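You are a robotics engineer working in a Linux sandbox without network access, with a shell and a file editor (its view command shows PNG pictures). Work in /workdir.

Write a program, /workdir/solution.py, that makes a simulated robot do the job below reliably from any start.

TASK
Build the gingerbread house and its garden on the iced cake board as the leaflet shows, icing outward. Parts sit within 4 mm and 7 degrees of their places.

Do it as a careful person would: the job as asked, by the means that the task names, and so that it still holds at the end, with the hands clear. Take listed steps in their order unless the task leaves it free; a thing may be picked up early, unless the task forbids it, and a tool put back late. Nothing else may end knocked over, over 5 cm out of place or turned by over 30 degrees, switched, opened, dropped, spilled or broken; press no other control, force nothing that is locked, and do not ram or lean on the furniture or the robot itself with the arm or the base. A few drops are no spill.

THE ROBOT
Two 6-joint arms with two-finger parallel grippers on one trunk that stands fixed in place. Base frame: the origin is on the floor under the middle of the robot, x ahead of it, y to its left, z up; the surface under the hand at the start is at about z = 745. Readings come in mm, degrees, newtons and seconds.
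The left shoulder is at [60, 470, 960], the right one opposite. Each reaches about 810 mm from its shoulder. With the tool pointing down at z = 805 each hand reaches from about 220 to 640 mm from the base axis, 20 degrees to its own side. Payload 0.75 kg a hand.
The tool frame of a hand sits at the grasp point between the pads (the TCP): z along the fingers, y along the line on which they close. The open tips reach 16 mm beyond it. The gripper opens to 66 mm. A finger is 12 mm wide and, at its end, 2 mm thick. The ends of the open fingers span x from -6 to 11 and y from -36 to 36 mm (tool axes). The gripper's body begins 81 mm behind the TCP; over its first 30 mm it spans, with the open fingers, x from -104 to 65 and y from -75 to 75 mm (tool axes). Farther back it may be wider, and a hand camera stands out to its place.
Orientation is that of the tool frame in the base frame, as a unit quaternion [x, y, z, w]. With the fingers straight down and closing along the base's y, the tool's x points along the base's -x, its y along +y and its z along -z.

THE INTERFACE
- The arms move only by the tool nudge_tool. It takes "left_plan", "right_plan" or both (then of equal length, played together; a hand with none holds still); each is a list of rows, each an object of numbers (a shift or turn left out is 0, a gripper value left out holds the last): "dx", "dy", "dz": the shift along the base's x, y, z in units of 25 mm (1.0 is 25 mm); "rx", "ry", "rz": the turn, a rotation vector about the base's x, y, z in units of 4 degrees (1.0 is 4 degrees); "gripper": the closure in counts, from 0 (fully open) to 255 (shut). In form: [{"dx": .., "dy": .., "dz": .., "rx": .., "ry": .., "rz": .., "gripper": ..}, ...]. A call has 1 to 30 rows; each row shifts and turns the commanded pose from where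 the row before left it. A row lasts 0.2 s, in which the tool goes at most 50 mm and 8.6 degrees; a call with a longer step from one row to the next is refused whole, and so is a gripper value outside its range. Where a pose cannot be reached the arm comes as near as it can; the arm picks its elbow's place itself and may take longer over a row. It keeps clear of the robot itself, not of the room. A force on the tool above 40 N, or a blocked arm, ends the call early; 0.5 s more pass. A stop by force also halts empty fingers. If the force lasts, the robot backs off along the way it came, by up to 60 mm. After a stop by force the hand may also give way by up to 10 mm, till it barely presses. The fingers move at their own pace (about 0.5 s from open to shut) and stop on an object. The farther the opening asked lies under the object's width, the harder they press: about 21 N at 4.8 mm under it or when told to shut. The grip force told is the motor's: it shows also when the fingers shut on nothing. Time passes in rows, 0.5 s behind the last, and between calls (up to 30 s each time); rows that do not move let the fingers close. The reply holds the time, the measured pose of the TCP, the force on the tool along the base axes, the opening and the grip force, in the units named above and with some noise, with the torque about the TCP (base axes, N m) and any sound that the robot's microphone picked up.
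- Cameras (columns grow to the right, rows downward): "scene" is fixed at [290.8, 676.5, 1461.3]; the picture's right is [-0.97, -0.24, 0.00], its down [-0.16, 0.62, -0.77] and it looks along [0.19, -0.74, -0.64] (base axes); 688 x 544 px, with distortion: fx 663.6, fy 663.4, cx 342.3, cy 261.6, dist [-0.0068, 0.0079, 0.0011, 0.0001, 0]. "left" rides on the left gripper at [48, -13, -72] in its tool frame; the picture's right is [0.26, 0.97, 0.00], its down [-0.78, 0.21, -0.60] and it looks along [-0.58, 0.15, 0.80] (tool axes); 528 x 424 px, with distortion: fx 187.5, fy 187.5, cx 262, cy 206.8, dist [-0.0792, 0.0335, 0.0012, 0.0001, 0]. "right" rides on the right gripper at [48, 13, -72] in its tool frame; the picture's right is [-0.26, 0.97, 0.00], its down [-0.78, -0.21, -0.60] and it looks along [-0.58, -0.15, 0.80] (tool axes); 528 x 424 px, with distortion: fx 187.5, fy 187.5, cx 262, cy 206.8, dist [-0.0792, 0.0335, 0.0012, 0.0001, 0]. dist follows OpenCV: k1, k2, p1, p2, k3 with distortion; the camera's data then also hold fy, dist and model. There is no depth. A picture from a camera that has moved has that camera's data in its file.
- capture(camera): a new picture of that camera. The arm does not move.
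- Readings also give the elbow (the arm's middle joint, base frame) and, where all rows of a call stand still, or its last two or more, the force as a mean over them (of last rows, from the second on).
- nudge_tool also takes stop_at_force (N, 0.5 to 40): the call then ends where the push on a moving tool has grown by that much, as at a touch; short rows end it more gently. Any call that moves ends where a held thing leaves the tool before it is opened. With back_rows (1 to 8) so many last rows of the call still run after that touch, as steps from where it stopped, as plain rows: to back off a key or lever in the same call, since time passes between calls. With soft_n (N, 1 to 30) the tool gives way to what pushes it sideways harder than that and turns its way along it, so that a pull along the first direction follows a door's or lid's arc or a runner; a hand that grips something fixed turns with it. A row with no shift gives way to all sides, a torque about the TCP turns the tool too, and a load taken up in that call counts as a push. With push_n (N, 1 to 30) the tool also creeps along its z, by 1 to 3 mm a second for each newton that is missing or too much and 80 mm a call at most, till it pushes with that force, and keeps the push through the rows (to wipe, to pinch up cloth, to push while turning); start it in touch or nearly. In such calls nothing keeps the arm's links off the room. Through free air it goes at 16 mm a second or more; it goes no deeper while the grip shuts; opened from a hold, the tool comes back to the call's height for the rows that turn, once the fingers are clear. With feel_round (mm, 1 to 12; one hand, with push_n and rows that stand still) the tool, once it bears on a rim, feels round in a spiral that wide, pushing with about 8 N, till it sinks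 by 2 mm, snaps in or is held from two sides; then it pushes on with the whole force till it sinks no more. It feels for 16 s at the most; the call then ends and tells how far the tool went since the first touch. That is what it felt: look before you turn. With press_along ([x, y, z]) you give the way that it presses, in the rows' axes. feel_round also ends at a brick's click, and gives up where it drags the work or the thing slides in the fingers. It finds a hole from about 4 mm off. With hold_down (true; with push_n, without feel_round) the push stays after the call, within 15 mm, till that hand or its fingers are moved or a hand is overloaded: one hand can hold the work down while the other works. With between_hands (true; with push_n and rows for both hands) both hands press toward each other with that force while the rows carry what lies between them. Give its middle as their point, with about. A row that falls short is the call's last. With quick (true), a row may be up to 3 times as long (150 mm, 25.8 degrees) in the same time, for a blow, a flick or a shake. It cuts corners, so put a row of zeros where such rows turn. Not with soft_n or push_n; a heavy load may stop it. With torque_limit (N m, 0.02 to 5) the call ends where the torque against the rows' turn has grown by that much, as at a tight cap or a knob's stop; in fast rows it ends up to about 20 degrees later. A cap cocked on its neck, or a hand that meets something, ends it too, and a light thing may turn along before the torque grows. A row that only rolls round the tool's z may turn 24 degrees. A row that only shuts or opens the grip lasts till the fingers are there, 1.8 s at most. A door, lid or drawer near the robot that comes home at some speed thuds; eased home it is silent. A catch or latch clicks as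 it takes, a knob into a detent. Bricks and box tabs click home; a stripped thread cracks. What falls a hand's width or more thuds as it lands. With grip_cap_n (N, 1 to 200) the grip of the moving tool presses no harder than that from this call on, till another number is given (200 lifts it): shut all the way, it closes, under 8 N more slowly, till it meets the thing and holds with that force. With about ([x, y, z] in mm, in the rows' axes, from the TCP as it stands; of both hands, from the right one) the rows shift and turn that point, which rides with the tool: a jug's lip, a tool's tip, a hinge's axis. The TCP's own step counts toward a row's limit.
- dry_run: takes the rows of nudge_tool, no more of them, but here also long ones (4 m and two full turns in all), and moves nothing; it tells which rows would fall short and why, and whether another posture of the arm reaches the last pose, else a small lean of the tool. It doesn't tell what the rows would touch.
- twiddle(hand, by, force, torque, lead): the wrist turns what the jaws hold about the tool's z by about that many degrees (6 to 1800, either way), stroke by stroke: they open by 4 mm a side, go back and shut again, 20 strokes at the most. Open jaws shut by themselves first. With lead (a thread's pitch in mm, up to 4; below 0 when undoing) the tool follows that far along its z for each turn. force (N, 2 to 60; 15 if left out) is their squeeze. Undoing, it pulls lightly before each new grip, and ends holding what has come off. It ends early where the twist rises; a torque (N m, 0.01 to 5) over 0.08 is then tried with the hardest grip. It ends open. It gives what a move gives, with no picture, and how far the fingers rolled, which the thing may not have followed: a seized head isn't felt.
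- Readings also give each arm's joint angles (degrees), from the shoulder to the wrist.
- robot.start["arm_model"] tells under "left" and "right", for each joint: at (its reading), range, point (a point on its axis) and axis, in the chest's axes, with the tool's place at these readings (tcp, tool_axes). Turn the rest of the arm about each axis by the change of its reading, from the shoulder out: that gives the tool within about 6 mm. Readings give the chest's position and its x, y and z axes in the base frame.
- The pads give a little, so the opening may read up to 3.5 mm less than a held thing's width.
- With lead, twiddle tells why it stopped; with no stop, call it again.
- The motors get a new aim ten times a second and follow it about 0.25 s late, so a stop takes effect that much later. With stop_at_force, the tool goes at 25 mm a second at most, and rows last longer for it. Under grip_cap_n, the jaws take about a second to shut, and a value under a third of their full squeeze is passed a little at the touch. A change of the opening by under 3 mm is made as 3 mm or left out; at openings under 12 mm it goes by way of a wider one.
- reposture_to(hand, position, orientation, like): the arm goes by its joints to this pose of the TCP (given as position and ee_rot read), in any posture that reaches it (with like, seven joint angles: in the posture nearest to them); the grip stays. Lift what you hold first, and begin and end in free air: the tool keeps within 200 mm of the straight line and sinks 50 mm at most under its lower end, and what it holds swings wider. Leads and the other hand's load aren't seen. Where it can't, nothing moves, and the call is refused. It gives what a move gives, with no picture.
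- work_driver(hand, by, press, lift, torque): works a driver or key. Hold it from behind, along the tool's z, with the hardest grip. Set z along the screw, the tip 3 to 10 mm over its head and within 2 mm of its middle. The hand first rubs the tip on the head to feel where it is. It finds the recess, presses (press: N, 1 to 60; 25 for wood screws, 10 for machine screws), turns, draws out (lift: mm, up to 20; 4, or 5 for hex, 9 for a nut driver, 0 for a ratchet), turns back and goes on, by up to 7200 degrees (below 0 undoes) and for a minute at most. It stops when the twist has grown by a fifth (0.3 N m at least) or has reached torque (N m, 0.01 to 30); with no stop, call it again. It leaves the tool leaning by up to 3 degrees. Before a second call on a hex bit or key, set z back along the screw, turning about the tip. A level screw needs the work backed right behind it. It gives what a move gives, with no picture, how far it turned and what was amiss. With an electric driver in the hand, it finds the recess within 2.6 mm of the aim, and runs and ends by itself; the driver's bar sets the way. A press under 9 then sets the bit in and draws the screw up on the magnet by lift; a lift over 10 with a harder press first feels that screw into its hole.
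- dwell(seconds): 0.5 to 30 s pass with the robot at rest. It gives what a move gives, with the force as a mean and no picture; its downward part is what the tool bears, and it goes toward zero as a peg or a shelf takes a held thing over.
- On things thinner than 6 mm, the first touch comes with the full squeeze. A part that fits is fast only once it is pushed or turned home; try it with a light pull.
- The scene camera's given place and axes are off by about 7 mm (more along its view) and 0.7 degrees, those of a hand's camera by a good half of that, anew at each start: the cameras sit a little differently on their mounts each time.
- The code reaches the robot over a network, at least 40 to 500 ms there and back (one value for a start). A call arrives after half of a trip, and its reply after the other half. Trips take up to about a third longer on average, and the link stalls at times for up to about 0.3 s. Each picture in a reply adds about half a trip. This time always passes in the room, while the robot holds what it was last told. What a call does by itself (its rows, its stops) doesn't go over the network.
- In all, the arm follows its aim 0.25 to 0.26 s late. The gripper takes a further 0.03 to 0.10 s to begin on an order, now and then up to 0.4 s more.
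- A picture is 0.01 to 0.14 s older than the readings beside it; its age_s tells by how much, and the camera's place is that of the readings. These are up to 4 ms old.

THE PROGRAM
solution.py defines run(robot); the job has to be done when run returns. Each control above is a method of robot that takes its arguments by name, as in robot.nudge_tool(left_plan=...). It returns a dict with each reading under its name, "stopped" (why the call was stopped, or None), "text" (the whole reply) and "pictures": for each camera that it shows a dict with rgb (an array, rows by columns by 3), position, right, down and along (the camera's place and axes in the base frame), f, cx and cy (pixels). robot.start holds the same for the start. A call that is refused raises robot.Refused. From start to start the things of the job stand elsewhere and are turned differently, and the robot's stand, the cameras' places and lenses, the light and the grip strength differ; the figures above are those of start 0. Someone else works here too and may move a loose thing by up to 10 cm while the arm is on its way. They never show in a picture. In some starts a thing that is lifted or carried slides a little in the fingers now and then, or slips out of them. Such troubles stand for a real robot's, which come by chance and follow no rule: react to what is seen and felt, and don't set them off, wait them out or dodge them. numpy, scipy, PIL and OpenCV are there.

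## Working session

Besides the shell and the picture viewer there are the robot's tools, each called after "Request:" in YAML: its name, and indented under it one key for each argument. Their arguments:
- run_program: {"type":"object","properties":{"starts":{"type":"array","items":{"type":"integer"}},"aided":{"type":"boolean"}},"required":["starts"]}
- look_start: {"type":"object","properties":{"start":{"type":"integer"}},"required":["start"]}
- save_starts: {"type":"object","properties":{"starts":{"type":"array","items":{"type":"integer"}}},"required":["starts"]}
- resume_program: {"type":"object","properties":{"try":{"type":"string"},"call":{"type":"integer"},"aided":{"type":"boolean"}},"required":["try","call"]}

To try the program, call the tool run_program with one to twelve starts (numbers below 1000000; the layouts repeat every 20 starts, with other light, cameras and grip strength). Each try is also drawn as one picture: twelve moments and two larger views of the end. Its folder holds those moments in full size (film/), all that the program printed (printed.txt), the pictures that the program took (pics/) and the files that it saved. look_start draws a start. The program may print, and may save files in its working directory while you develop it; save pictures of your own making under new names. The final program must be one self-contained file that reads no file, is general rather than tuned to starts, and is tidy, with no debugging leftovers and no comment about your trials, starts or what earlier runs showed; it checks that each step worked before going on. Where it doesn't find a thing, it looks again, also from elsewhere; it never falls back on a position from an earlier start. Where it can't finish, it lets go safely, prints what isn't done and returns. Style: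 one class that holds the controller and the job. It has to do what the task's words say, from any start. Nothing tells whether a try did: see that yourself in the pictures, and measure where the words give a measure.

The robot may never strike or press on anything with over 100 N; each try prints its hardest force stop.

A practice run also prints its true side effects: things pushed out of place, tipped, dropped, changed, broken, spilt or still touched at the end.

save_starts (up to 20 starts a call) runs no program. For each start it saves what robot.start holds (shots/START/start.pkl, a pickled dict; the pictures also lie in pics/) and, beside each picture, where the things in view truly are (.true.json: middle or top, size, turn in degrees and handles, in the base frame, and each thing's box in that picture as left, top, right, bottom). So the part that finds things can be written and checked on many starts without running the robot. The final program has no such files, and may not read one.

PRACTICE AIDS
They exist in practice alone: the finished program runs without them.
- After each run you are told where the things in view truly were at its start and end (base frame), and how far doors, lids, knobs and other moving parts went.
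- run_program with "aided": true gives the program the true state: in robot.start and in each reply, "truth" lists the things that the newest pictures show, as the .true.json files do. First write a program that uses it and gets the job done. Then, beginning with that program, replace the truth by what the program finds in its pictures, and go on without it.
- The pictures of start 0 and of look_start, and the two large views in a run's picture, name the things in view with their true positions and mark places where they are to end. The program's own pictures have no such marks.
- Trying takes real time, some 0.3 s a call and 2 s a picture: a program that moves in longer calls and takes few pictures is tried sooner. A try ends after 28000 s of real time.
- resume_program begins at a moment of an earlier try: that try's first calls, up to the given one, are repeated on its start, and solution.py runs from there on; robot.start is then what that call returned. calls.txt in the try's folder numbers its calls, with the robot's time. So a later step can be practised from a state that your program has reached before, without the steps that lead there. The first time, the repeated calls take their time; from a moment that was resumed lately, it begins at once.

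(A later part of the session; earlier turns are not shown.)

```bash
cd /workdir && sed -n 277,300p src/h_job.py; cat src/f_plan.py
```

```text
    # ---- planning

    def give_offers(self, kind, grasps, T, arms=None):
        """Each arm's offer to bring a part to its seat at pose T."""
        way = T[:3, :3] @ kind.way
        seats = shifted(T, way * kind.drop) @ symmetries(kind)
        return [make_offer(arm, kind, grasps, seats, way, kind.clear + 22) for arm in arms or self.arms.values()]

    def take_offers(self, kind, grasps, T, seated=False, arms=None):
        """Each arm's offer to take up a part that has pose T, maybe in a seat on the board."""
        way = T[:3, :3] @ kind.way if seated and kind.form.slabs else Z
        rise = kind.clear + 22 if seated else 44 if kind.form.slabs else 34
        return [make_offer(arm, kind, grasps, T[None], way, rise) for arm in (self.arms.values() if arms is None else arms)]

    def held_grasp(self, arm):
        return Record(hand=arm.hand, G=inv(arm.held.T), width=arm.grasp.width, depth=arm.grasp.depth, cost=0)

    def stopover(self, part, keep_off=(), gives=(), later=None):
        """Options that lay a part down where it can be taken up with one of the grasps that give it, maybe among the things of a
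        later time. With no such grasps named, it goes in front of the right arm."""
        kind, arm, turns, things = part.kind, self.holder(part), symmetries(part.kind), crowd(self.solids([part]) + BOUNDS)
        grasps = gathered(kind, [self.held_grasp(arm)]) if arm else sample_grasps(kind, self.rng, 25000)
        givers, takes, best = [arm], [None], None
        if not arm:
# ---------------------------------------------------------------- planning
# A grasp is the tool's pose in the part's frame. An option is a grasp by one hand at one pose of the part.

PINCH = np.array([4.3, 0, 11.0])  # the middle of the finger tips' contact, in the tool's frame
CAMERA = np.array([48, 0, -72.0])  # about where a hand's camera is; a lollipop's ball is not to hide its stem from there
PLAY = 9.0  # how much wider than a part the fingers open
HANDOVER_COST, STOPOVER_COST = 2.0, 1.0
# Balls that hold a hand with half of the room that two hands keep: x, y, z in the tool's frame, and radius.
HAND_BALLS = np.array([(4.3, 0, 11, 8.5), (3, 0, 0, 12), (2, 0, -14, 16), (0, 0, -35, 22), (0, 0, -62, 33), (45, 0, -84, 36),
                       (0, -50, -95, 38), (0, 50, -95, 38), (-83, 0, -116, 43), (-15, 0, -122, 52)])
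EASY = 2.5  # the cost of a grasp that is still at ease


def crowd(solids, floor=TABLE):
    return Record(solids=solids, floor=floor, Ti=np.array([inv(s.T) for s in solids]).reshape(-1, 4, 4),
                  boxes=np.array([s.form.box for s in solids]).reshape(-1, 2, 3).transpose(1, 0, 2))


def slack(movers, things, enough=4.0):
    """By how much the movers keep more than their margins from the table and the things, up to enough."""
    least = enough
    for mover in movers:
        form = mover.form
        least = min(least, np.min(form.balls[:, :3] @ mover.T[2, :3] - form.balls[:, 3]) + mover.T[2, 3] - things.floor - mover.margin)
        T = things.Ti @ mover.T
        rough = box_distance(things.boxes, T[:, :3, :3] @ form.middle + T[:, :3, 3]) - form.radius - mover.margin
        for k in np.argsort(rough):
            if least < -12 or rough[k] >= least:
                break
            least = room_between(things.solids[k].form, form, T[k], least + mover.margin) - mover.margin
    return least


def strain(arm, tools):
    """What it costs an arm to take tool poses: nothing at ease, and infinitely much out of reach."""
    spare = leeway(inverse(arm.hand, tools) - arm.errors[:6]) / DEG
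    cost = np.sum(np.square(np.maximum(1 - spare / [10, 8, 22, 25, 22, 12], 0)) * [1, 1, 2.5, 1, 2, 1], -1)
    return np.where(spare.min(-1) > 0, cost, np.inf)


def grasp_set(kind, touch, across, along, width, depth, cost):
    """Grasps that touch there, close across and point along; each has a width, a depth to back out of and a cost."""
    G, ones = poses(touch, across, along) @ pose(-PINCH), np.ones(len(along))
    lever = G[:, :3, :3] @ PINCH + G[:, :3, 3] - kind.centre
    return Record(G=G, width=width * ones, depth=depth * ones, lever=lever, cost=cost + np.linalg.norm(lever, axis=1) / 120)


def chosen(grasps, keep):
    return Record(**{name: values[keep] for name, values in vars(grasps).items()})


def gathered(kind, options):
    """The grasps of some options, each at its option's cost."""
    G, width, depth, cost = (np.array([getattr(o, name) for o in options]) for name in ("G", "width", "depth", "cost"))
    return grasp_set(kind, G[:, :3, :3] @ PINCH + G[:, :3, 3], G[:, :3, 1], G[:, :3, 2], width, depth, cost)


def as_options(grasps, hand):
    return [Record(hand=hand, G=G, width=width, depth=depth, cost=cost) for G, width, depth, cost in zip(grasps.G, grasps.width, grasps.depth, grasps.cost)]


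def signs(rng, count):
    return rng.choice((-1.0, 1.0), (count, 1))


def face_grasps(kind, rng, count):
    def within(x, z):
        return distance(kind.form, grasps.G[:, :3, :3] @ (x, 0, z) + grasps.G[:, :3, 3]) < -1

    along = unit(rng.normal(size=(12 * count, 3)) * [1, 0, 1])
    grasps = grasp_set(kind, rng.uniform(*kind.form.box, along.shape) * [1, 0, 1], signs(rng, len(along)) * Y, along, kind.width, 0, 0)
    grasps = chosen(grasps, within(4, 15) & ~within(4, -40))
    grasps = chosen(grasps, np.flatnonzero(within(-0.5, 14) & within(9, 14) & within(4, 7))[:count])
    x, _, z = np.einsum("gpi,gij->jgp", kind.form.balls[:, :3] - grasps.G[:, None, :3, 3], grasps.G[:, :3, :3])
    grasps.depth = np.minimum(17 - np.where(np.abs(x - 4) < 10 - 0.2 * z, z, 5).min(1), 55)
    grasps.cost += 0.12 * sum(~within(x, z) for z in (-5, 0, 5) for x in (0.2 * z - 4, 12 - 0.2 * z)) + grasps.depth / 100
    return grasps


def sample_grasps(kind, rng, count=2500):
    """Random grasps of a kind of part."""
    if kind.form.slabs:
        return face_grasps(kind, rng, count)
    across = unit(rng.normal(size=(count, 3)) * [1, 1, 0.55 if kind.form is LOLLIPOP else 0])
    side = unit(np.cross(across, Z))
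    if kind.form is STICK:
        lean = rng.uniform(-1, 1, (count, 1))
        along = side * np.cos(lean) + Z * np.sin(lean)
        return grasp_set(kind, rng.uniform(-45, 45, (count, 1)) * Z - along * 1.5, across, along, kind.width, 6 / np.cos(lean[:, 0]) + 8, 0)
    lean = rng.uniform(-1, 1, (count, 1)) * (2.5 if kind.form is LOLLIPOP else 1.6)
    along = side * np.sin(lean) + np.cross(side, across) * -np.cos(lean)
    grasps = grasp_set(kind, kind.centre + along * 0.5, across, along, kind.width, 16, np.square(across[:, 2]) * 2)
    if kind.form is LOLLIPOP:
        grasps.cost += np.clip(grasps.G[:, 2, :3] @ unit(CAMERA - PINCH) * 8 - 5.6, 0, 1.6)
    stem = PINCH - grasps.G[:, None, 2, :3] * np.arange(12, 54, 5)[:, None]
    stem[..., 1] = np.abs(stem[..., 1]) - kind.width / 2
    return chosen(grasps, (distance(FINGERS[1], stem.reshape(-1, 3)).reshape(count, -1).min(1) > 4.5) & (np.abs(across[:, 2]) < 0.78))


def symmetries(kind):
    """The turns of a part that leave it as it is."""
    if kind.form.slabs:
        return np.array([flat(0, 0, angle, 0) for angle in ((0,) if kind.colour == "ginger" else (0, np.pi))])
    spins = np.array([flat(0, 0, angle, 0) for angle in np.arange(30) * 12 * DEG])
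    return np.r_[spins, spins @ pose(R=rot(X * np.pi))] if kind.form is STICK else spins


def backed(tool, by):
    return shifted(tool, -tool[..., :3, 2] * np.asarray(by)[..., None])


def make_offer(arm, kind, grasps, T, way, rise):
    """The costs for an arm of the grasps on a part at each of the poses T, from which it is to rise along way."""
    tools = T[:, None] @ grasps.G
    cost = np.max([strain(arm, t) for t in (tools, shifted(tools, way * rise), backed(tools, grasps.depth + 14))], 0)
    torque = np.linalg.norm(np.cross(grasps.lever @ T[:, :3, :3].transpose(0, 2, 1), way), axis=-1)
    cost = cost + grasps.cost + 0.8 * (1 + tools[..., 2, 2]) + torque / 70
    lowest = np.min([tools[..., 2, :] @ (x, y, z, 1) for x, z in ((0, 15), (9, 15)) for y in (-13, 13)]
                    + [tools[..., 2, :] @ (x, y, -81, 1) for x in (-24, 24) for y in (-75, 75)], 0)
    cost = np.where(lowest > TABLE + 1, cost, np.inf)
    return Record(arm=arm, kind=kind, grasps=grasps, T=T, way=way, rise=rise, tools=tools, cost=cost, checked={})


def clearance_cost(offer, turn, g, things):
    """What the nearness of other things adds to the cost of an option."""
    if (turn, g) not in offer.checked:
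        hand, grasps, tool = offer.arm.hand, offer.grasps, offer.tools[turn, g]
        wide, back = grasps.width[g] + PLAY, grasps.depth[g] + 14
        least = 4.0
        for T, gap in ((tool, wide), (backed(tool, back), wide), (backed(tool, back / 2), wide),
                       (shifted(tool, offer.way * offer.rise), grasps.width[g]), (shifted(tool, offer.way * offer.rise / 2), grasps.width[g])):
            least = slack(hand_solids(hand, T, gap) + arm_solids(hand, inverse(hand, T))[:1], things, least)
            if least < 0:
                break
        if least >= 0:
            least = min(least, room_between(PALMS[hand], offer.kind.form, inv(grasps.G[g]), 10) - 6)
        offer.checked[turn, g] = np.square(1 - least / 4) * 1.2 if least >= 0 else np.inf
    return offer.checked[turn, g]


def option(offer, turn, g, cost):
    grasps = offer.grasps
    return Record(hand=offer.arm.hand, G=grasps.G[g], width=grasps.width[g], depth=grasps.depth[g], T=offer.T[turn],
                  way=offer.way, rise=offer.rise, cost=cost)


def families(cost, tools, lever, grain=45):
    """The usable options in families of like grasps, the cheapest first; of each family, ever dearer members."""
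    turn, g = np.nonzero(np.isfinite(cost))
    order = np.argsort(cost[turn, g])
    turn, g = turn[order], g[order]
    traits = np.c_[tools[turn, g, :3, 2] * 2.6, tools[turn, g, :3, 1] * 0.8, lever[g] / grain].round().astype(int)
    _, first, family = np.unique((traits + 8) @ 16 ** np.arange(9), return_index=True, return_inverse=True)
    for k in np.argsort(first):
        members = np.flatnonzero(family == k)
        members = members[np.unique(np.geomspace(1, len(members), 9).astype(int)) - 1]
        yield list(zip(turn[members], g[members]))


def free_options(offer, things, wanted=40, tried=120, grain=45):
    """A varied choice of an offer's options that touch nothing, cheapest first."""
    found = []
    for family in itertools.islice(families(offer.cost, offer.tools, offer.grasps.lever, grain), tried):
        for turn, g in family:
            if np.isfinite(clearance_cost(offer, turn, g, things)):
                found.append(option(offer, turn, g, offer.cost[turn, g] + clearance_cost(offer, turn, g, things)))
                break
        if len(found) == wanted:
            break
    return sorted(found, key=lambda o: o.cost)


def direct_options(take, give, things, limit=np.inf):
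    """The cheapest pair of options found that take and give a part with one grasp, or None."""
    cost, best = take.cost + give.cost, None
    by_end = [families(cost, np.broadcast_to(end.tools, give.tools.shape), give.grasps.lever) for end in (give, take)]
    for family in itertools.chain(*[itertools.islice(each, 60) for each in by_end]):
        for turn, g in family:
            if cost[turn, g] < limit - 0.1 and np.isfinite(clearance_cost(take, 0, g, things)):
                total = cost[turn, g] + clearance_cost(take, 0, g, things) + clearance_cost(give, turn, g, things)
                if total < limit:
                    limit, best = total, [option(take, 0, g, 0), option(give, turn, g, total)]
    return best


def cost_of(plan):
    return plan[-1].cost if plan else np.inf


def cheapest(plans):
    return min(plans, key=cost_of, default=None)


def others_built(board, name, place):
    """The parts that are in their places when one goes into its own as the last of its step."""
    steps = STEPS[:[step for step, _ in STEPS].index(name) + 1]
    return [solid(KINDS[step].form, board @ other) for step, places in steps for other in places if other is not place]


def remoteness(hand, T):
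    """Roughly what it costs a hand that a pose lies beyond its reach from straight above."""
    return max(np.linalg.norm((T[:3, 3] - SHOULDER[hand])[:2]) - 580, 0) / 45


def resting_poses(kind, board, front, things, rng, keep_off=(), count=900):
    """Poses in which a sweet may lie clear of all things, on the board or on the table behind its front."""
    found, standing = [], crowd([s for s in things.solids if s.form is not BOARD], -np.inf)
    for x, y, yaw in rng.uniform((front + 20, -420, -np.pi), (600, 330, np.pi), (count, 3)):
        T = flat(x, y, yaw) @ lying_poses(kind.form)[0]
        if slack([solid(kind.form, T, margin=25)], crowd(keep_off, -np.inf)) < 0:
            continue
        if np.all(np.abs(apply(inv(board) @ T, kind.form.balls[:, :3])[:, :2]) < BOARD.box[1, :2] - 12):
            T = shifted(T, Z * (BOARD_TOP - TABLE))
            if slack([solid(kind.form, T, margin=15)], standing) > 0 and distance(BEADS, apply(inv(board) @ T, kind.form.balls[:, :3])).min() > 8:
                found.append(T)
        elif slack([solid(kind.form, T, margin=20)], crowd(things.solids, -np.inf)) > 0:
            found.append(T)
    return found


def handle_grasps(form, rng, count=600):
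    """The handle by which a thing is slid, and grasps of it: the board's long pairs of beads, or the lip at a rack's end."""
    lean, side, along = rng.uniform(-1, 1, (count, 1)), signs(rng, count), rng.uniform(-20, 20, (count, 1))
    if form is BOARD:
        handle, across, lengthwise = kind(BEADS, "pink", 21, (0, 0, 0), ()), X, Y
        touch = side * X * 46 + (32 + along) * Y + (4.5 * np.cos(lean) + 4.7 * np.abs(np.sin(lean))) * Z
    else:
        handle, across, lengthwise, lean = kind(form, "wood", 11, (0, 0, 0), ()), Y, X, lean * 0.6
        touch = side * Y * (form.box[1, 1] - 6.9) + along * X + (form.box[1, 2] + 0.5) * Z
    return handle, grasp_set(handle, touch, signs(rng, count) * across, np.sin(lean) * lengthwise - np.cos(lean) * Z, handle.width, 14, 0)


def lane(form, start, goal):
    """The room that a thing sweeps as it slides."""
    return [solid(form, between(start, goal, share)) for share in (0, 0.25, 0.5, 0.75, 1)]


def arrived(T, goal):
    shift, turn = apart(T, goal)
    return shift < 12 and turn < 5 * DEG


def crowding(options):
    """For each pair of grasps: what it costs that two hands with them are close, infinitely much if they are too close."""
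    centres = np.array([apply(o.G, HAND_BALLS[:, :3]) for o in options])
    room = np.inf
    for i, j in itertools.product(range(len(HAND_BALLS)), repeat=2):
        room = np.minimum(room, cdist(centres[:, i], centres[:, j]) - HAND_BALLS[i, 3] - HAND_BALLS[j, 3])
    return np.where(room > 0, np.maximum(1 - room / 10, 0), np.inf)


def meeting_pose(arms, first, second, things, rng, count=3000):
    """A pose of the part in free air at which both hands have their grasps with ease, or None."""
    T = np.tile(np.eye(4), (count, 1, 1))
    T[:, :3, :3] = Rotation.random(count, random_state=rng).as_matrix()
    T[:, :3, 3] = rng.uniform((320, -90, 930), (450, 90, 1040), (count, 3)) - T[:, :3, :3] @ apply(second.G, PINCH)
    cost = 0
    for o in (first, second):
        cost = cost + strain(arms[o.hand], T @ o.G) + strain(arms[o.hand], backed(T @ o.G, o.depth + 45)) + (1 + (T @ o.G)[:, 2, 2]) ** 2
    for k in np.argsort(cost)[:12]:
        if np.isfinite(cost[k]):
            hands = [hand_solids(o.hand, T[k] @ o.G, 66) for o in (first, second)]
            limbs = [arm_solids(o.hand, inverse(o.hand, T[k] @ o.G)) for o in (first, second)]
            if min(slack(sum(hands + limbs, []), things, 25), slack(limbs[0], crowd(limbs[1] + hands[1]), 25),
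                   slack(limbs[1], crowd(hands[0]), 25)) >= 25:
                return T[k]
    return None


def relay_options(arms, kind, takes, gives, things, rng):
    """The cheapest chain of options found that passes a part from hand to hand, once or more often, or None."""
    if not takes or not gives:
        return None
    grasps = sample_grasps(kind, rng, 160)
    middles = [o for hand in HANDS for o in as_options(grasps, hand) if room_between(PALMS[hand], kind.form, inv(o.G), 10) > 6]
    nodes = takes + middles + gives
    hands, costs = np.array([o.hand for o in nodes]), np.array([o.cost for o in nodes])
    links = np.where(hands[:, None] != hands, crowding(nodes) + costs[:, None] + HANDOVER_COST, np.inf)
    links[-len(gives):] = links[:, :len(takes)] = np.inf
    for _ in range(40):
        total, before, _ = dijkstra(links, indices=range(len(takes)), return_predecessors=True, min_only=True)
        path = [len(nodes) - len(gives) + np.argmin((total + costs)[-len(gives):])]
        if np.isinf(total[path[0]]):
            break
        while path[0] >= len(takes):
            path.insert(0, before[path[0]])
        plan = [nodes[path[0]]]
        for a, b in zip(path, path[1:]):
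            meeting = meeting_pose(arms, nodes[a], nodes[b], things, rng)
            if meeting is None:
                links[a] += 0.3
                links[:, b] += 0.3
                break
            plan.append(Record(**vars(nodes[b]), meeting=meeting))
        else:
            plan[-1].cost += total[path[-1]]
            return plan
    return None
```

```bash
cd /workdir && cat src/g_robot.py
```

```text
# ---------------------------------------------------------------- the controller and the job

class Setback(Exception):
    """A step did not work out; the job goes on from what is then seen and held."""


def read_angles(hand, reply):
    """An arm's joint angles, refined by the finer readings of its tool's and its elbow's places."""
    q = np.delete(reply[hand + "_joint angles"], 2) * JOINT_SIGN[hand] * DEG
    T, points, axes = chain(hand, q)
    fine = 0.04 * DEG
    J = np.r_[np.cross(axes, T[:3, 3] - points).T / 0.05, np.cross(axes, points[2] - points).T * [1, 1, 0, 0, 0, 0] / 0.1,
              axes.T / fine, np.eye(6) / fine]
    turn = rotvec(Rotation.from_quat(reply[hand + "_ee_rot"]).as_matrix() @ T[:3, :3].T)
    miss = np.r_[(reply[hand + "_position"] - T[:3, 3]) / 0.05, (reply[hand + "_elbow"] - points[2]) / 0.1, turn / fine, np.zeros(6)]
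    return q + np.linalg.lstsq(J, miss, rcond=None)[0]


PATIENCE = 14  # how many tries in a row may bring no part into its place
SCATTER = np.mgrid[-6:6.1:0.6, -6:6.1:0.6].reshape(2, -1).T  # where a place may truly be, from where it is seen
STIFFNESS = 1000.0 * np.array([43, 265, 227, 25, 37, 10])  # of the joints, in N mm per radian
AIM_NOISE = six(0.5, 0.17)
BAND_DOUBT = DEG * np.array([0.03, 0.1, 0.12, 0.1, 0.12, 0.08, 0.02, 0.07, 0.06, 0.05, 0.06, 0.05])


def friction_band(arm, q):
    """By how much the joints stand beyond their aims: in the middle, and how far friction keeps them off it."""
    load = levers(arm.hand, q)
    middle = np.array([0, -0.15, 0.26, 0, 0.07, 0]) + load * [0, 1.67, 0, 2.3, 3, 0]
    half = np.array([0.17, 0.36, 0.38, 0.25, 0.25, 0.22]) + np.abs(load) * [0, 0.85, 0, 0, 0, 0]
    return middle * DEG + arm.band[:6], np.maximum(half * DEG + arm.band[6:], 0.03 * DEG)


def tool_jacobian(hand, q):
    """How the tool is nudged by each joint."""
    T, points, axes = chain(hand, q)
    return adjoint(inv(T)) @ np.c_[np.cross(points, axes), axes].T


def yielding(arm, point, force):
    """By how much the joints give way as the hand presses on a point with a force."""
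    _, points, axes = chain(arm.hand, arm.q)
    return np.cross(axes, point - points) @ force / STIFFNESS


def joint_scatter(arm):
    """The covariance of the motors' aims."""
    A = np.linalg.inv(tool_jacobian(arm.hand, arm.q)) * AIM_NOISE
    return A @ A.T + np.eye(6) * (0.03 * DEG) ** 2


def learn_band(arm, miss, sense):
    """Corrects the friction band by what the joints that slid in that sense missed; what was learnt elsewhere fades."""
    keep, arm.band_at = np.exp(-np.linalg.norm(arm.q - arm.band_at) / (30 * DEG)), arm.q
    arm.band, P = arm.band * keep, arm.band_P * keep ** 2 + np.diag(BAND_DOUBT ** 2) * (1.01 - keep ** 2)
    slid = sense != 0
    H = np.c_[np.eye(6), -np.diag(sense)][slid]
    gain = P @ H.T @ np.linalg.inv(H @ P @ H.T + joint_scatter(arm)[slid][:, slid])
    arm.band, arm.band_P = arm.band + gain @ np.clip(miss[slid], -0.6 * DEG, 0.6 * DEG), P - gain @ H @ P


def gauge(tool, points, way=Z):
    """Turns a nudge of the tool into the errors that count: those of points that ride with it, less so along way."""
    across = (np.eye(3) - 0.65 * np.outer(way, way)) @ tool[:3, :3] / np.sqrt(len(points))
    return np.vstack([across @ adjoint(pose(-p))[:3] for p in points] + [np.eye(6)[3:] * 22])


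def fine_step(arm, T, W):
    """The joint steps toward pose T, of only those joints that do more good than their scatter does harm."""
    A, error, scatter = W @ tool_jacobian(arm.hand, arm.q), W @ offset(world(arm.tool), T), joint_scatter(arm)
    steps = []
    for used in list(itertools.product((0, 1), repeat=6))[1:]:
        B = A * used
        step = np.linalg.solve(B.T @ B + np.eye(6) * 25, B.T @ error)
        steps.append((np.sum(np.square(error - B @ step)) + np.trace(B @ scatter @ B.T), step))
    return min(steps, key=lambda pair: pair[0])[1]


class Builder:
    def __init__(self, robot):
        self.robot, self.rng, self.belief = robot, np.random.default_rng(0), new_belief()
        self.arms, self.bodies, self.orders, self.studies, self.reply = {}, [], {}, {}, robot.start
        self.front, self.homes, self.board_goal, self.board_moves, self.prepared, self.inspected = 300, [], None, 3, False, False
        self.overseer = new_frame(self.belief, camera_pose(robot.start["pictures"]["scene"]), six([6, 6, 12], 0.6))
        for hand in HANDS:
            view, q = make_view(robot.start["pictures"][hand]), read_angles(hand, robot.start)
            mount = inv(forward(hand, q)) @ view.T
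            arm = self.arms[hand] = new_arm(self.belief, hand, q, mount)
            vars(arm).update(given_mount=mount, lens=view, gap=robot.start[hand + "_finger_gap"], held=None, grasp=None, taken=None,
                             tries=0, exit=None, aim=None, band=np.zeros(12), band_P=np.diag(BAND_DOUBT ** 2), band_at=q)
            view.frame = arm.camera
            fingers = [new_frame(self.belief, pose(Y * side * arm.gap / 2), six(0, 0), arm.tool, form=FINGERS[side], colour="finger")
                       for side in (-1, 1)]
            fit(self.belief, [view], fingers, list, blurs=(9, 6, 4, 2.5, 1.5))
        self.board = self.add_body("board", BOARD, "icing")
        self.add_body("leaflet", LEAFLET, "white")
        for name, (form, contents) in HOLDERS.items():
            base = self.add_body(name, form, "wood")
            for part, T in contents:
                self.add_body(part, KINDS[part].form, KINDS[part].colour, base, T)
        for name, places in STEPS:
            for _ in places[len(self.parts(name)):]:
                self.add_body(name, KINDS[name].form, KINDS[name].colour)

    def add_body(self, name, form, colour, parent=None, T=np.eye(4)):
        sigma = six([2, 0.6, 0.3], [1.5, 0.2, 0.4]) if form.slabs else six([0.5, 0.4, 1.5], [0.3, 0.5, 0])
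        self.bodies.append(new_frame(self.belief, T, sigma, parent, name=name, form=form, colour=colour, kind=KINDS.get(name),
                                     known=False, last=None, haunts=[], ghosts=[], misses=0, place=None, seat=None, turn=None, stopovers=0))
        return self.bodies[-1]

    def parts(self, name):
        return [body for body in self.bodies if body.name == name]

    # ---- moving

    def other(self, arm):
        return self.arms[HANDS[arm.hand == "left"]]

    def command(self, arm, control, **arguments):
        """Calls a control that moves the arm, and notes the readings; tells whether it was accepted."""
        try:
            self.reply = control(**arguments)
        except self.robot.Refused:
            return False
        for hand, each in self.arms.items():
            set_angles(self.belief, each, read_angles(hand, self.reply))
            each.gap = self.reply[hand + "_finger_gap"]
        if self.reply["stopped"]:
            arm.aim = None
            raise Setback(f"the {arm.hand} arm was stopped: {self.reply['stopped']}")
        return True

    def take_aim(self, arm, aim):
        """Gives the motors a new aim near the present posture: by the joints, or by a row where that is refused."""
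        T = forward(arm.hand, aim)
        if not self.command(arm, self.robot.reposture_to, hand=arm.hand, position=T[:3, 3].tolist(),
                            orientation=Rotation.from_matrix(T[:3, :3]).as_quat().tolist(), like=list(self.reply[arm.hand + "_joint angles"])):
            self.send(arm, [aim, aim])
        arm.aim = aim

    def rest(self, arm):
        """Aims the motors so that the arm neither creeps nor presses."""
        aim = arm.q - friction_band(arm, arm.q)[0]
        if arm.aim is None or np.abs(aim - arm.aim).max() > 0.45 * DEG:
            self.take_aim(arm, aim)

    def send(self, arm, aims, gap=None, **more):
        """Plays joint aims as rows, one or more for each."""
        rows, T = [], forward(arm.hand, arm.q if arm.aim is None else arm.aim)
        for aim in aims:
            goal = forward(arm.hand, aim)
            step = np.r_[(goal[:3, 3] - T[:3, 3]) / 25, rotvec(goal[:3, :3] @ T[:3, :3].T) / (4 * DEG)]
            count = int(max(np.linalg.norm(step[:3]), np.linalg.norm(step[3:])) / 1.95) + 1
            rows += [dict(zip(("dx", "dy", "dz", "rx", "ry", "rz"), (step / count).tolist())) for _ in range(count)]
            T = goal
        if gap is not None:
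            rows[0]["gripper"] = int(np.clip(round((65.9 - gap) / 0.2555), 0, 255)) if gap > 0 else 255
        arm.aim = aims[-1]
        for first in range(0, len(rows), 30):
            if not self.command(arm, self.robot.nudge_tool, **{arm.hand + "_plan": rows[first:first + 30]}, **more):
                arm.aim = None
                raise Setback(f"the {arm.hand} arm refused to move")

    def set_gap(self, arm, gap, force=GRIP):
        """Opens or shuts the fingers while the arm stands still."""
        self.rest(arm)
        self.send(arm, [arm.aim] * (3 if gap else 7), gap, grip_cap_n=force)

    def inch(self, arm, T, W=None, free=True, give=0):
        """One small step toward tool pose T, aiming ahead by what friction holds back and by what the joints are to give.
        In free air it learns how much the friction is, and stops at anything in the way."""
        start, step = arm.q, fine_step(arm, T, gauge(T, [PINCH], np.zeros(3)) if W is None else W)
        if leeway(start + step).min() < -7 * DEG:
            raise Setback(f"the {arm.hand} arm does not reach")
        sense = np.sign(step) * (np.abs(step) > 0.025 * DEG)
        goal, (middle, half) = start + step * np.abs(sense), friction_band(arm, start)
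        self.take_aim(arm, goal - middle + half * sense + give)
        before, wanted, now = (forward(arm.hand, q)[:3, 3] for q in (start, goal, arm.q))
        if free and (wanted - now) @ unit(wanted - before) > 10:
            self.rest(arm)
            raise Setback(f"something is in the way of the {arm.hand} hand")
        learn_band(arm, arm.q - goal, sense * (np.abs(step) > 0.05 * DEG) * free)

    def glide(self, arm, T, pace=10.0, W=None, free=True):
        """Moves the tool straight to pose T in steps of about pace mm, the first one shorter."""
        start = world(arm.tool)
        shift, turn = apart(start, T)
        count = int((shift + 110 * turn) / pace + 1.5)
        for k in range(1, count + 1):
            self.inch(arm, between(start, T, (k - 0.6) / (count - 0.6)), W, free)

    def settle(self, arm, T, W, within, free=True):
        """Brings the tool to pose T, correcting till the gauge shows no more than that."""
        for attempt in range(7):
            if np.linalg.norm(W @ offset(world(arm.tool), T)) < within * (1 + attempt / 12):
                break
            self.glide(arm, T, W=W, free=free)

    def travel(self, arm, goal, gap=None, make_way=True):
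        """Takes the arm to joint readings by a free route; the other one makes way if it has to and may."""
        other = self.other(arm)
        if make_way and slack(carried_solids(arm, goal), crowd(carried_solids(other, other.q), -np.inf), 35) < 35:
            self.retire(other)
        self.rest(arm)
        if gap is not None and gap > arm.gap + 1:
            self.set_gap(arm, gap)
        route = find_route(arm, goal, self.obstacles(arm), self.rng)
        if route is None and make_way:
            self.retire(other)
        for keep in (16, 9, 4):
            route = route or find_route(arm, goal, self.obstacles(arm), self.rng, keep)
        if route is None:
            raise Setback(f"no free way for the {arm.hand} arm")
        aims = []
        for a, b in zip([arm.q] + route, route):
            shift, turn = apart(forward(arm.hand, a), forward(arm.hand, b))
            count = int(max(shift / 32, max(turn, np.abs(b - a).max()) / (6 * DEG))) + 2
            share = np.arange(count + 1) / count
            for q in a + np.outer(share - 0.6 * np.sin(2 * np.pi * share) / (2 * np.pi), b - a):
                middle, half = friction_band(arm, q)
                aims.append(q - middle + half * np.clip((b - a) / (0.2 * DEG), -1, 1))
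        self.send(arm, aims + aims[-1:] * 2 + [goal - middle], gap)

    def retire(self, arm):
        """Draws an arm back to its own side."""
        home = DEG * np.array([30 if arm.hand == "left" else -30, -24, 112, 0, 80, np.clip(arm.q[5] / DEG, -120, 120)])
        if np.abs(arm.q - home)[:5].max() > 5 * DEG:
            self.travel(arm, home, make_way=False)

    # ---- seeing

    def solids(self, without=()):
        return [solid(body.form, world(body), body.colour, body) for body in self.bodies
                if body.known and not any(body is left_out for left_out in without)]

    def scene(self):
        loose = self.solids([arm.held for arm in self.arms.values()])
        return loose + [part for arm in self.arms.values() for part in carried_solids(arm, arm.q)]

    def obstacles(self, arm):
        other = self.other(arm)
        return crowd(self.solids([arm.held, other.held]) + carried_solids(other, other.q) + self.unknown() + BOUNDS)

    def picture(self, arm=None):
        """A view from an arm's camera, or else from the scene camera."""
        camera = arm.hand if arm else "scene"
        view = make_view(self.robot.capture(camera=camera)["pictures"][camera])
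        if arm:
            set_angles(self.belief, arm, inverse(arm.hand, view.T @ inv(arm.given_mount)))
        else:
            loosen(self.belief, self.overseer, six(0.3, 0.02))
        view.frame = arm.camera if arm else self.overseer
        view.T = world(view.frame)
        return view

    def freedom(self, body):
        """The nudges by which a thing may have shifted unseen: in the fingers, on what bears it, or not at all in its place."""
        upright = np.abs(world(body)[2, :3]) > 0.9
        if self.holder(body):
            return (adjoint(inv(body.T) @ pose(PINCH)) * six([10, 0.3, 10], [1, 6, 1])).T
        return six(np.where(upright, 0.5, 6), np.where(upright, 4, 0.3)) * (body.place is None)

    def examine(self, view, bodies):
        """Fits bodies to a view. One whose outline is not found is sought farther round; failing that, it keeps its pose.
        Tells for each whether it was found, or None if it is out of sight."""
        verdicts, bodies, astray = {}, list(bodies), None
        for body in bodies:
            loosen(self.belief, body, self.freedom(body) * 0.04 * (body.parent is None))
        while bodies:
            kept = snapshot(self.belief)
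            wide = [id(body) in (astray or ()) for body in bodies]
            for body in itertools.compress(bodies, wide):
                loosen(self.belief, body, self.freedom(body))
            groups, spare = careful_fit(self.belief, [view], bodies, self.scene), []
            for body, widely in zip(bodies, wide):
                good, sought = body.sighting = support(groups, body)
                spare.append(good / sought - (0.65 if widely else 0.5) if sought >= 10 else -1 * widely)
                verdicts[id(body)] = None if sought < 10 and not widely else bool(spare[-1] >= 0)
            if min(spare) >= 0:
                break
            restore(self.belief, kept)
            if astray is None:
                astray = [id(body) for body, left in zip(bodies, spare) if left < 0 and self.freedom(body).any()]
                if astray:
                    continue
            del bodies[int(np.argmin(spare))]
        view.T = world(view.frame)
        return list(verdicts.values())

    def slips(self, part):
        """The poses that a part in hand may have taken, each with its share of the part's freedom, its handicap,
        and the share of votes for a likelier pose that makes it needless to try."""
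        arm, slips = self.holder(part), [(part.T, 0, 0, 1), (part.T, 0.15, 0.04, 0.8), (part.T, 0.4, 0.13, 0.8), (part.T, 1, 0.13, 0.8)]
        if arm:
            down = unit(world(arm.tool)[2, :3] * [-1, 0, -1])
            slips += [(arm.taken, 0.15, 0.06, 0.9)] * bool(np.abs(offset(part.T, arm.taken) / six(2.5, 3)).max() > 1)
            slips += [(shifted(part.T, down * slide), 0.3, 0.13, 0.8) for slide in (5, 10, 16, 23) if slide < part.form.radius / 2.5]
            slips += [(pose(PINCH, rot(Y * side * turn * DEG)) @ shifted(part.T, down * slide - PINCH), 0.5, 0.16, 0.65)
                      for turn in (15, 30, 45, 62) for side in (-1, 1) for slide in (0, 14)[:1 + bool(part.form.slabs)] if part.form.radius > 25]
        return slips

    def follow(self, views, part):
        """Fits a part that is being handled to several views at once. As it may have slid or turned, it is also sought farther
        round, and taken to be there if that fits clearly better. Tells whether it was found, or None if too little of it shows."""
        kept, arm, trials = snapshot(self.belief), self.holder(part), []
        wide = self.freedom(part) if arm else six(4, 4)
        for T, share, handicap, enough in self.slips(part):
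            if not trials or best.good < enough * best.cast or best.stem is False:
                restore(self.belief, kept)
                part.T = T
                loosen(self.belief, part, wide * share)
                groups = (careful_fit if share > 0.35 else fit)(self.belief, views, [part], self.scene)
                (good, cast), stem = votes(groups, arm and arm.camera), stem_verdict(groups) if part.form is LOLLIPOP else True
                merit = (good + 6) / (cast + 20) - handicap + 0.1 * bool(stem and good > 0.68 * cast and trials and trials[0].stem is False)
                trials.append(Record(merit=merit, good=good, cast=cast, stem=stem, belief=snapshot(self.belief)))
                best = max(trials, key=lambda trial: trial.merit)
        if best.good <= max(0.5 * best.cast, 2.5):
            restore(self.belief, kept)
            return None if best.cast < 10 else False
        restore(self.belief, best.belief)
        return self.follow_stripes(views, part) if part.form is STICK else best.stem

    def follow_stripes(self, views, stick):
        """Corrects the stick along its axis if the edge of a stripe was taken for its end; None if no view shows its ends."""
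        for view in views:
            view.T = world(view.frame)
        shifts = [shift for view in views if (shift := stripe_shift(view, world(stick), self.scene())) is not None]
        if shifts and abs(np.mean(shifts)) > 2.5:
            stick.T = stick.T @ pose(Z * np.mean(shifts))
            loosen(self.belief, stick, six([0, 0, 1.5], 0))
            fit(self.belief, views, [stick], self.scene, (3, 2.5))
        return bool(shifts) or None

    def look(self, arm, bodies):
        return self.examine(self.picture(arm), bodies)

    def watch(self, arm, bodies, other, points, keep_off=(), good=0.6, anew=False):
        """Takes an arm to where its camera tells best how the first body's points lie against another frame; keeps it off some solids."""
        def left_at(q):
            kept, before = snapshot(self.belief), arm.q
            set_angles(self.belief, arm, q)
            loosen(self.belief, part, self.freedom(part) * 0.25 * bool(self.holder(part)))
            left = foreseen_doubt(self.belief, arm.lens, bodies, self.scene(), part, other, points)
            arm.q = before
            restore(self.belief, kept)
            return left

        part, things = bodies[0], crowd(self.obstacles(arm).solids + list(keep_off))
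        target = apply(world(part), np.mean(points, 0))
        choices = [(left_at(arm.q) / good + 10 * anew, arm.q)] if slack(carried_solids(arm, arm.q), things, 20) >= 20 else []
        if not choices or choices[0][0] > 1:
            sides = [unit(world(arm.camera)[:3, 3] - target) * anew]
            places = viewpoints(arm, target, self.rng, max(130, 80 + part.form.radius * bool(part.kind)))
            for q, cost, side in itertools.islice((place for place in places if max(sides @ place[2]) < 0.95), 160):
                if slack(carried_solids(arm, q), things, 28) >= 28:
                    choices.append((left_at(q) / good + 0.05 * cost, q))
                    sides.append(side)
                if len(choices) > 18:
                    break
        if not choices:
            raise Setback(f"no place for the {arm.hand} camera")
        q = min(choices, key=lambda choice: choice[0])[1]
        if q is not arm.q:
            self.travel(arm, q, make_way=False)

    def overlook(self, points, weight):
        """A view from where a hand's camera has the most of some weighted points in sight, and how well it shows each."""
        best, most = None, -np.inf
        for arm in [arm for arm in self.arms.values() if not arm.held] or self.arms.values():
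            things = crowd(self.solids([arm.held]) + self.unknown() + BOUNDS)
            for target in self.rng.choice(points, 4, p=weight / weight.sum()):
                free = ((q, cost) for q, cost, _ in viewpoints(arm, target, self.rng, 170, 420, 500)
                        if slack(carried_solids(arm, q), things, 28) >= 28)
                for q, cost in itertools.islice(free, 0, 24, 3):
                    arm.lens.T = forward(arm.hand, true_angles(arm, q)) @ arm.camera.T
                    seen = clearness(arm.lens, carried_solids(arm, q) + self.solids([arm.held]), points)
                    merit = seen @ weight / weight.sum() - 0.02 * cost
                    if merit > most:
                        best, most = (arm, q, seen), merit
        if best is None:
            raise Setback("no place to look from")
        arm, q, seen = best
        self.travel(arm, q)
        return self.picture(arm), seen

    def unknown(self):
        """The room that missing boards and racks may take up with what they bear."""
        lost = [body for body in self.bodies if not body.known and not body.kind]
        if any(body.last is None for body in lost):
            return UNKNOWN
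        return [solid(member.form, world(member)) for body in lost for member in self.family(body)]

    # ---- finding

    def family(self, body):
        return [body] + [other for other in self.bodies if other.parent is body]

    def lose(self, body):
        """Notes that a thing, with all that it bears, is not where it was believed to be."""
        if self.holder(body):
            self.holder(body).held = None
        else:
            body.haunts = [(body.parent, body.T)]
        hang(self.belief, body, None)
        body.last, body.place = world(body)[:3, 3], None
        for member in self.family(body):
            member.known = False

    def level(self, places):
        """The height of what bears things at some places."""
        z = np.full(len(places), TABLE)
        for s in self.solids():
            if s.form is BOARD or s.form is CANDY_BOARD:
                p, top = apply(inv(s.T), lifted(places[:, :2], 0)), s.form.slabs[0].box[1]
                z[np.all(np.abs(p[:, :2]) < top[:2], 1)] = s.T[2, 3] + top[2]
        return z

    def try_pose(self, view, body, parent, T):
        """Fits a missing thing to a view from pose T on, which changes the belief.
        Tells how many points of its outline were found and were looked for, and what share of it is in sight."""
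        upright, members = np.abs(T[2, :3]) > 0.9, self.family(body)
        set_frame(self.belief, body, T, six(2.5, 2.5) if parent else six(np.where(upright, 1.2, 40), np.where(upright, 20, 0.3)), parent)
        groups = fit(self.belief, [view], members, self.scene, (8, 5, 4, 2.5))
        good, sought = support(groups)
        if body.form is LOLLIPOP:
            good = min(good, int(sought * stem_share(groups, 12)[0] * 1.3))
        points = self.rng.choice(np.concatenate([apply(world(member), member.form.balls[:, :3]) for member in members]), 100)
        others = [s for s in self.scene() if not any(s.body is member for member in members)]
        return good, sought, np.mean(in_sight(view, others, points))

    def candidates(self, view, body, reach):
        """The poses on the table, within reach of its last place, in which a missing thing has the right colours in a view."""
        known = explained(view, self.scene() + [solid(NEAR_BEADS, world(self.board), "pink")] * self.board.known)
        area = np.array(PART_AREA if body.kind else LEAFLET_AREA if body.form is LEAFLET else HOLDER_AREA)
        if body.last is not None:
            area[:, :2] = np.clip(body.last[:2] + np.array([[-reach], [reach]]), *PART_AREA[:, :2])
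        found = []
        for rest in lying_poses(body.form):
            probe = make_probe([solid(member.form, rest if member is body else rest @ member.T) for member in self.family(body)], self.rng)
            ring = ring_round(body.form, rest, self.rng) if body.kind else None
            found += [(score, flat(*place, self.level(place[None])[0]) @ rest)
                      for place, score in spot(view, probe, ring, known, self.level, area, self.rng)]
        found = sorted((pair for pair in found if all(apart(pair[1], T)[0] > 40 for T in body.ghosts)), key=lambda pair: -pair[0])
        return [T for score, T in found[:8 if body.form is LEAFLET else 4] if score > max(0.12, found[0][0] / 2)]

    def seek(self, view, body, enough, reach):
        """Looks for a missing thing in a view, of whose outline enough has to be found; else gives places where it may be."""
        trials, leads, best, most = body.haunts + [(None, T) for T in self.candidates(view, body, reach)], [], None, 0
        for member in self.family(body):
            member.known = True
        for parent, T in trials:
            for turn in (0, np.pi) if body.name in HOLDERS else (0,):
                kept = snapshot(self.belief)
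                good, sought, shown = self.try_pose(view, body, parent, T @ flat(0, 0, turn, 0))
                if good >= max(enough * sought, 9 if body.kind else 60) and shown > 0.6 and 2 * good - sought > most:
                    best, most = snapshot(self.belief), 2 * good - sought
                promising = good >= max(0.5 * sought, 5 if body.kind else 30)
                leads += [world(body)[:3, 3]] * promising
                restore(self.belief, kept)
                if not promising:
                    break
        if best:
            restore(self.belief, best)
        for member in self.family(body):
            member.known = best is not None
        view.T = world(view.frame)
        return [] if best else leads

    def hunt(self, bodies):
        """Looks for missing things, by turns from the scene camera and from ever new places of the hands."""
        def near(places, reach):
            return np.any([np.linalg.norm((points - place)[:, :2], axis=1) < reach for place in places] or [False], 0)

        points = lifted(np.mgrid[250:780:35, -600:440:35].reshape(2, -1).T, TABLE + 15)
        unseen, leads = 1.0 + 20 * near([body.last for body in bodies if body.last is not None], 130) + 0 * points[:, 0], []
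        for look in range(24):
            if all(body.known for body in bodies):
                return
            if look == 1:
                for arm in self.arms.values():
                    self.retire(arm)
            if look and look % 2 == 0:
                view, seen = self.overlook(points, unseen * (1 + 25 * near(leads, 40 if bodies[0].kind else 110)))
                unseen *= 1 - 0.85 * seen
            else:
                view = self.picture()
            self.examine(view, [s.body for s in self.solids() if not self.holder(s.body)])
            for body in bodies:
                if not body.known:
                    body.ghosts = body.ghosts if look < 14 else []
                    leads += self.seek(view, body, (0.9 if body.form is LEAFLET else 0.78) - 0.007 * look, 125 + 2 * look ** 2)
        raise Setback(" and ".join(body.name for body in bodies if not body.known) + " not found")

    def find_missing(self):
        """Finds the big things first, and the red gumdrop last, when no lollipop can be taken for it."""
        lost = [body for body in self.bodies if not body.known and body.parent is None]
        for rank in range(3):
            self.hunt([body for body in lost if bool(body.kind) + (body.name == "red gumdrop") == rank])
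```

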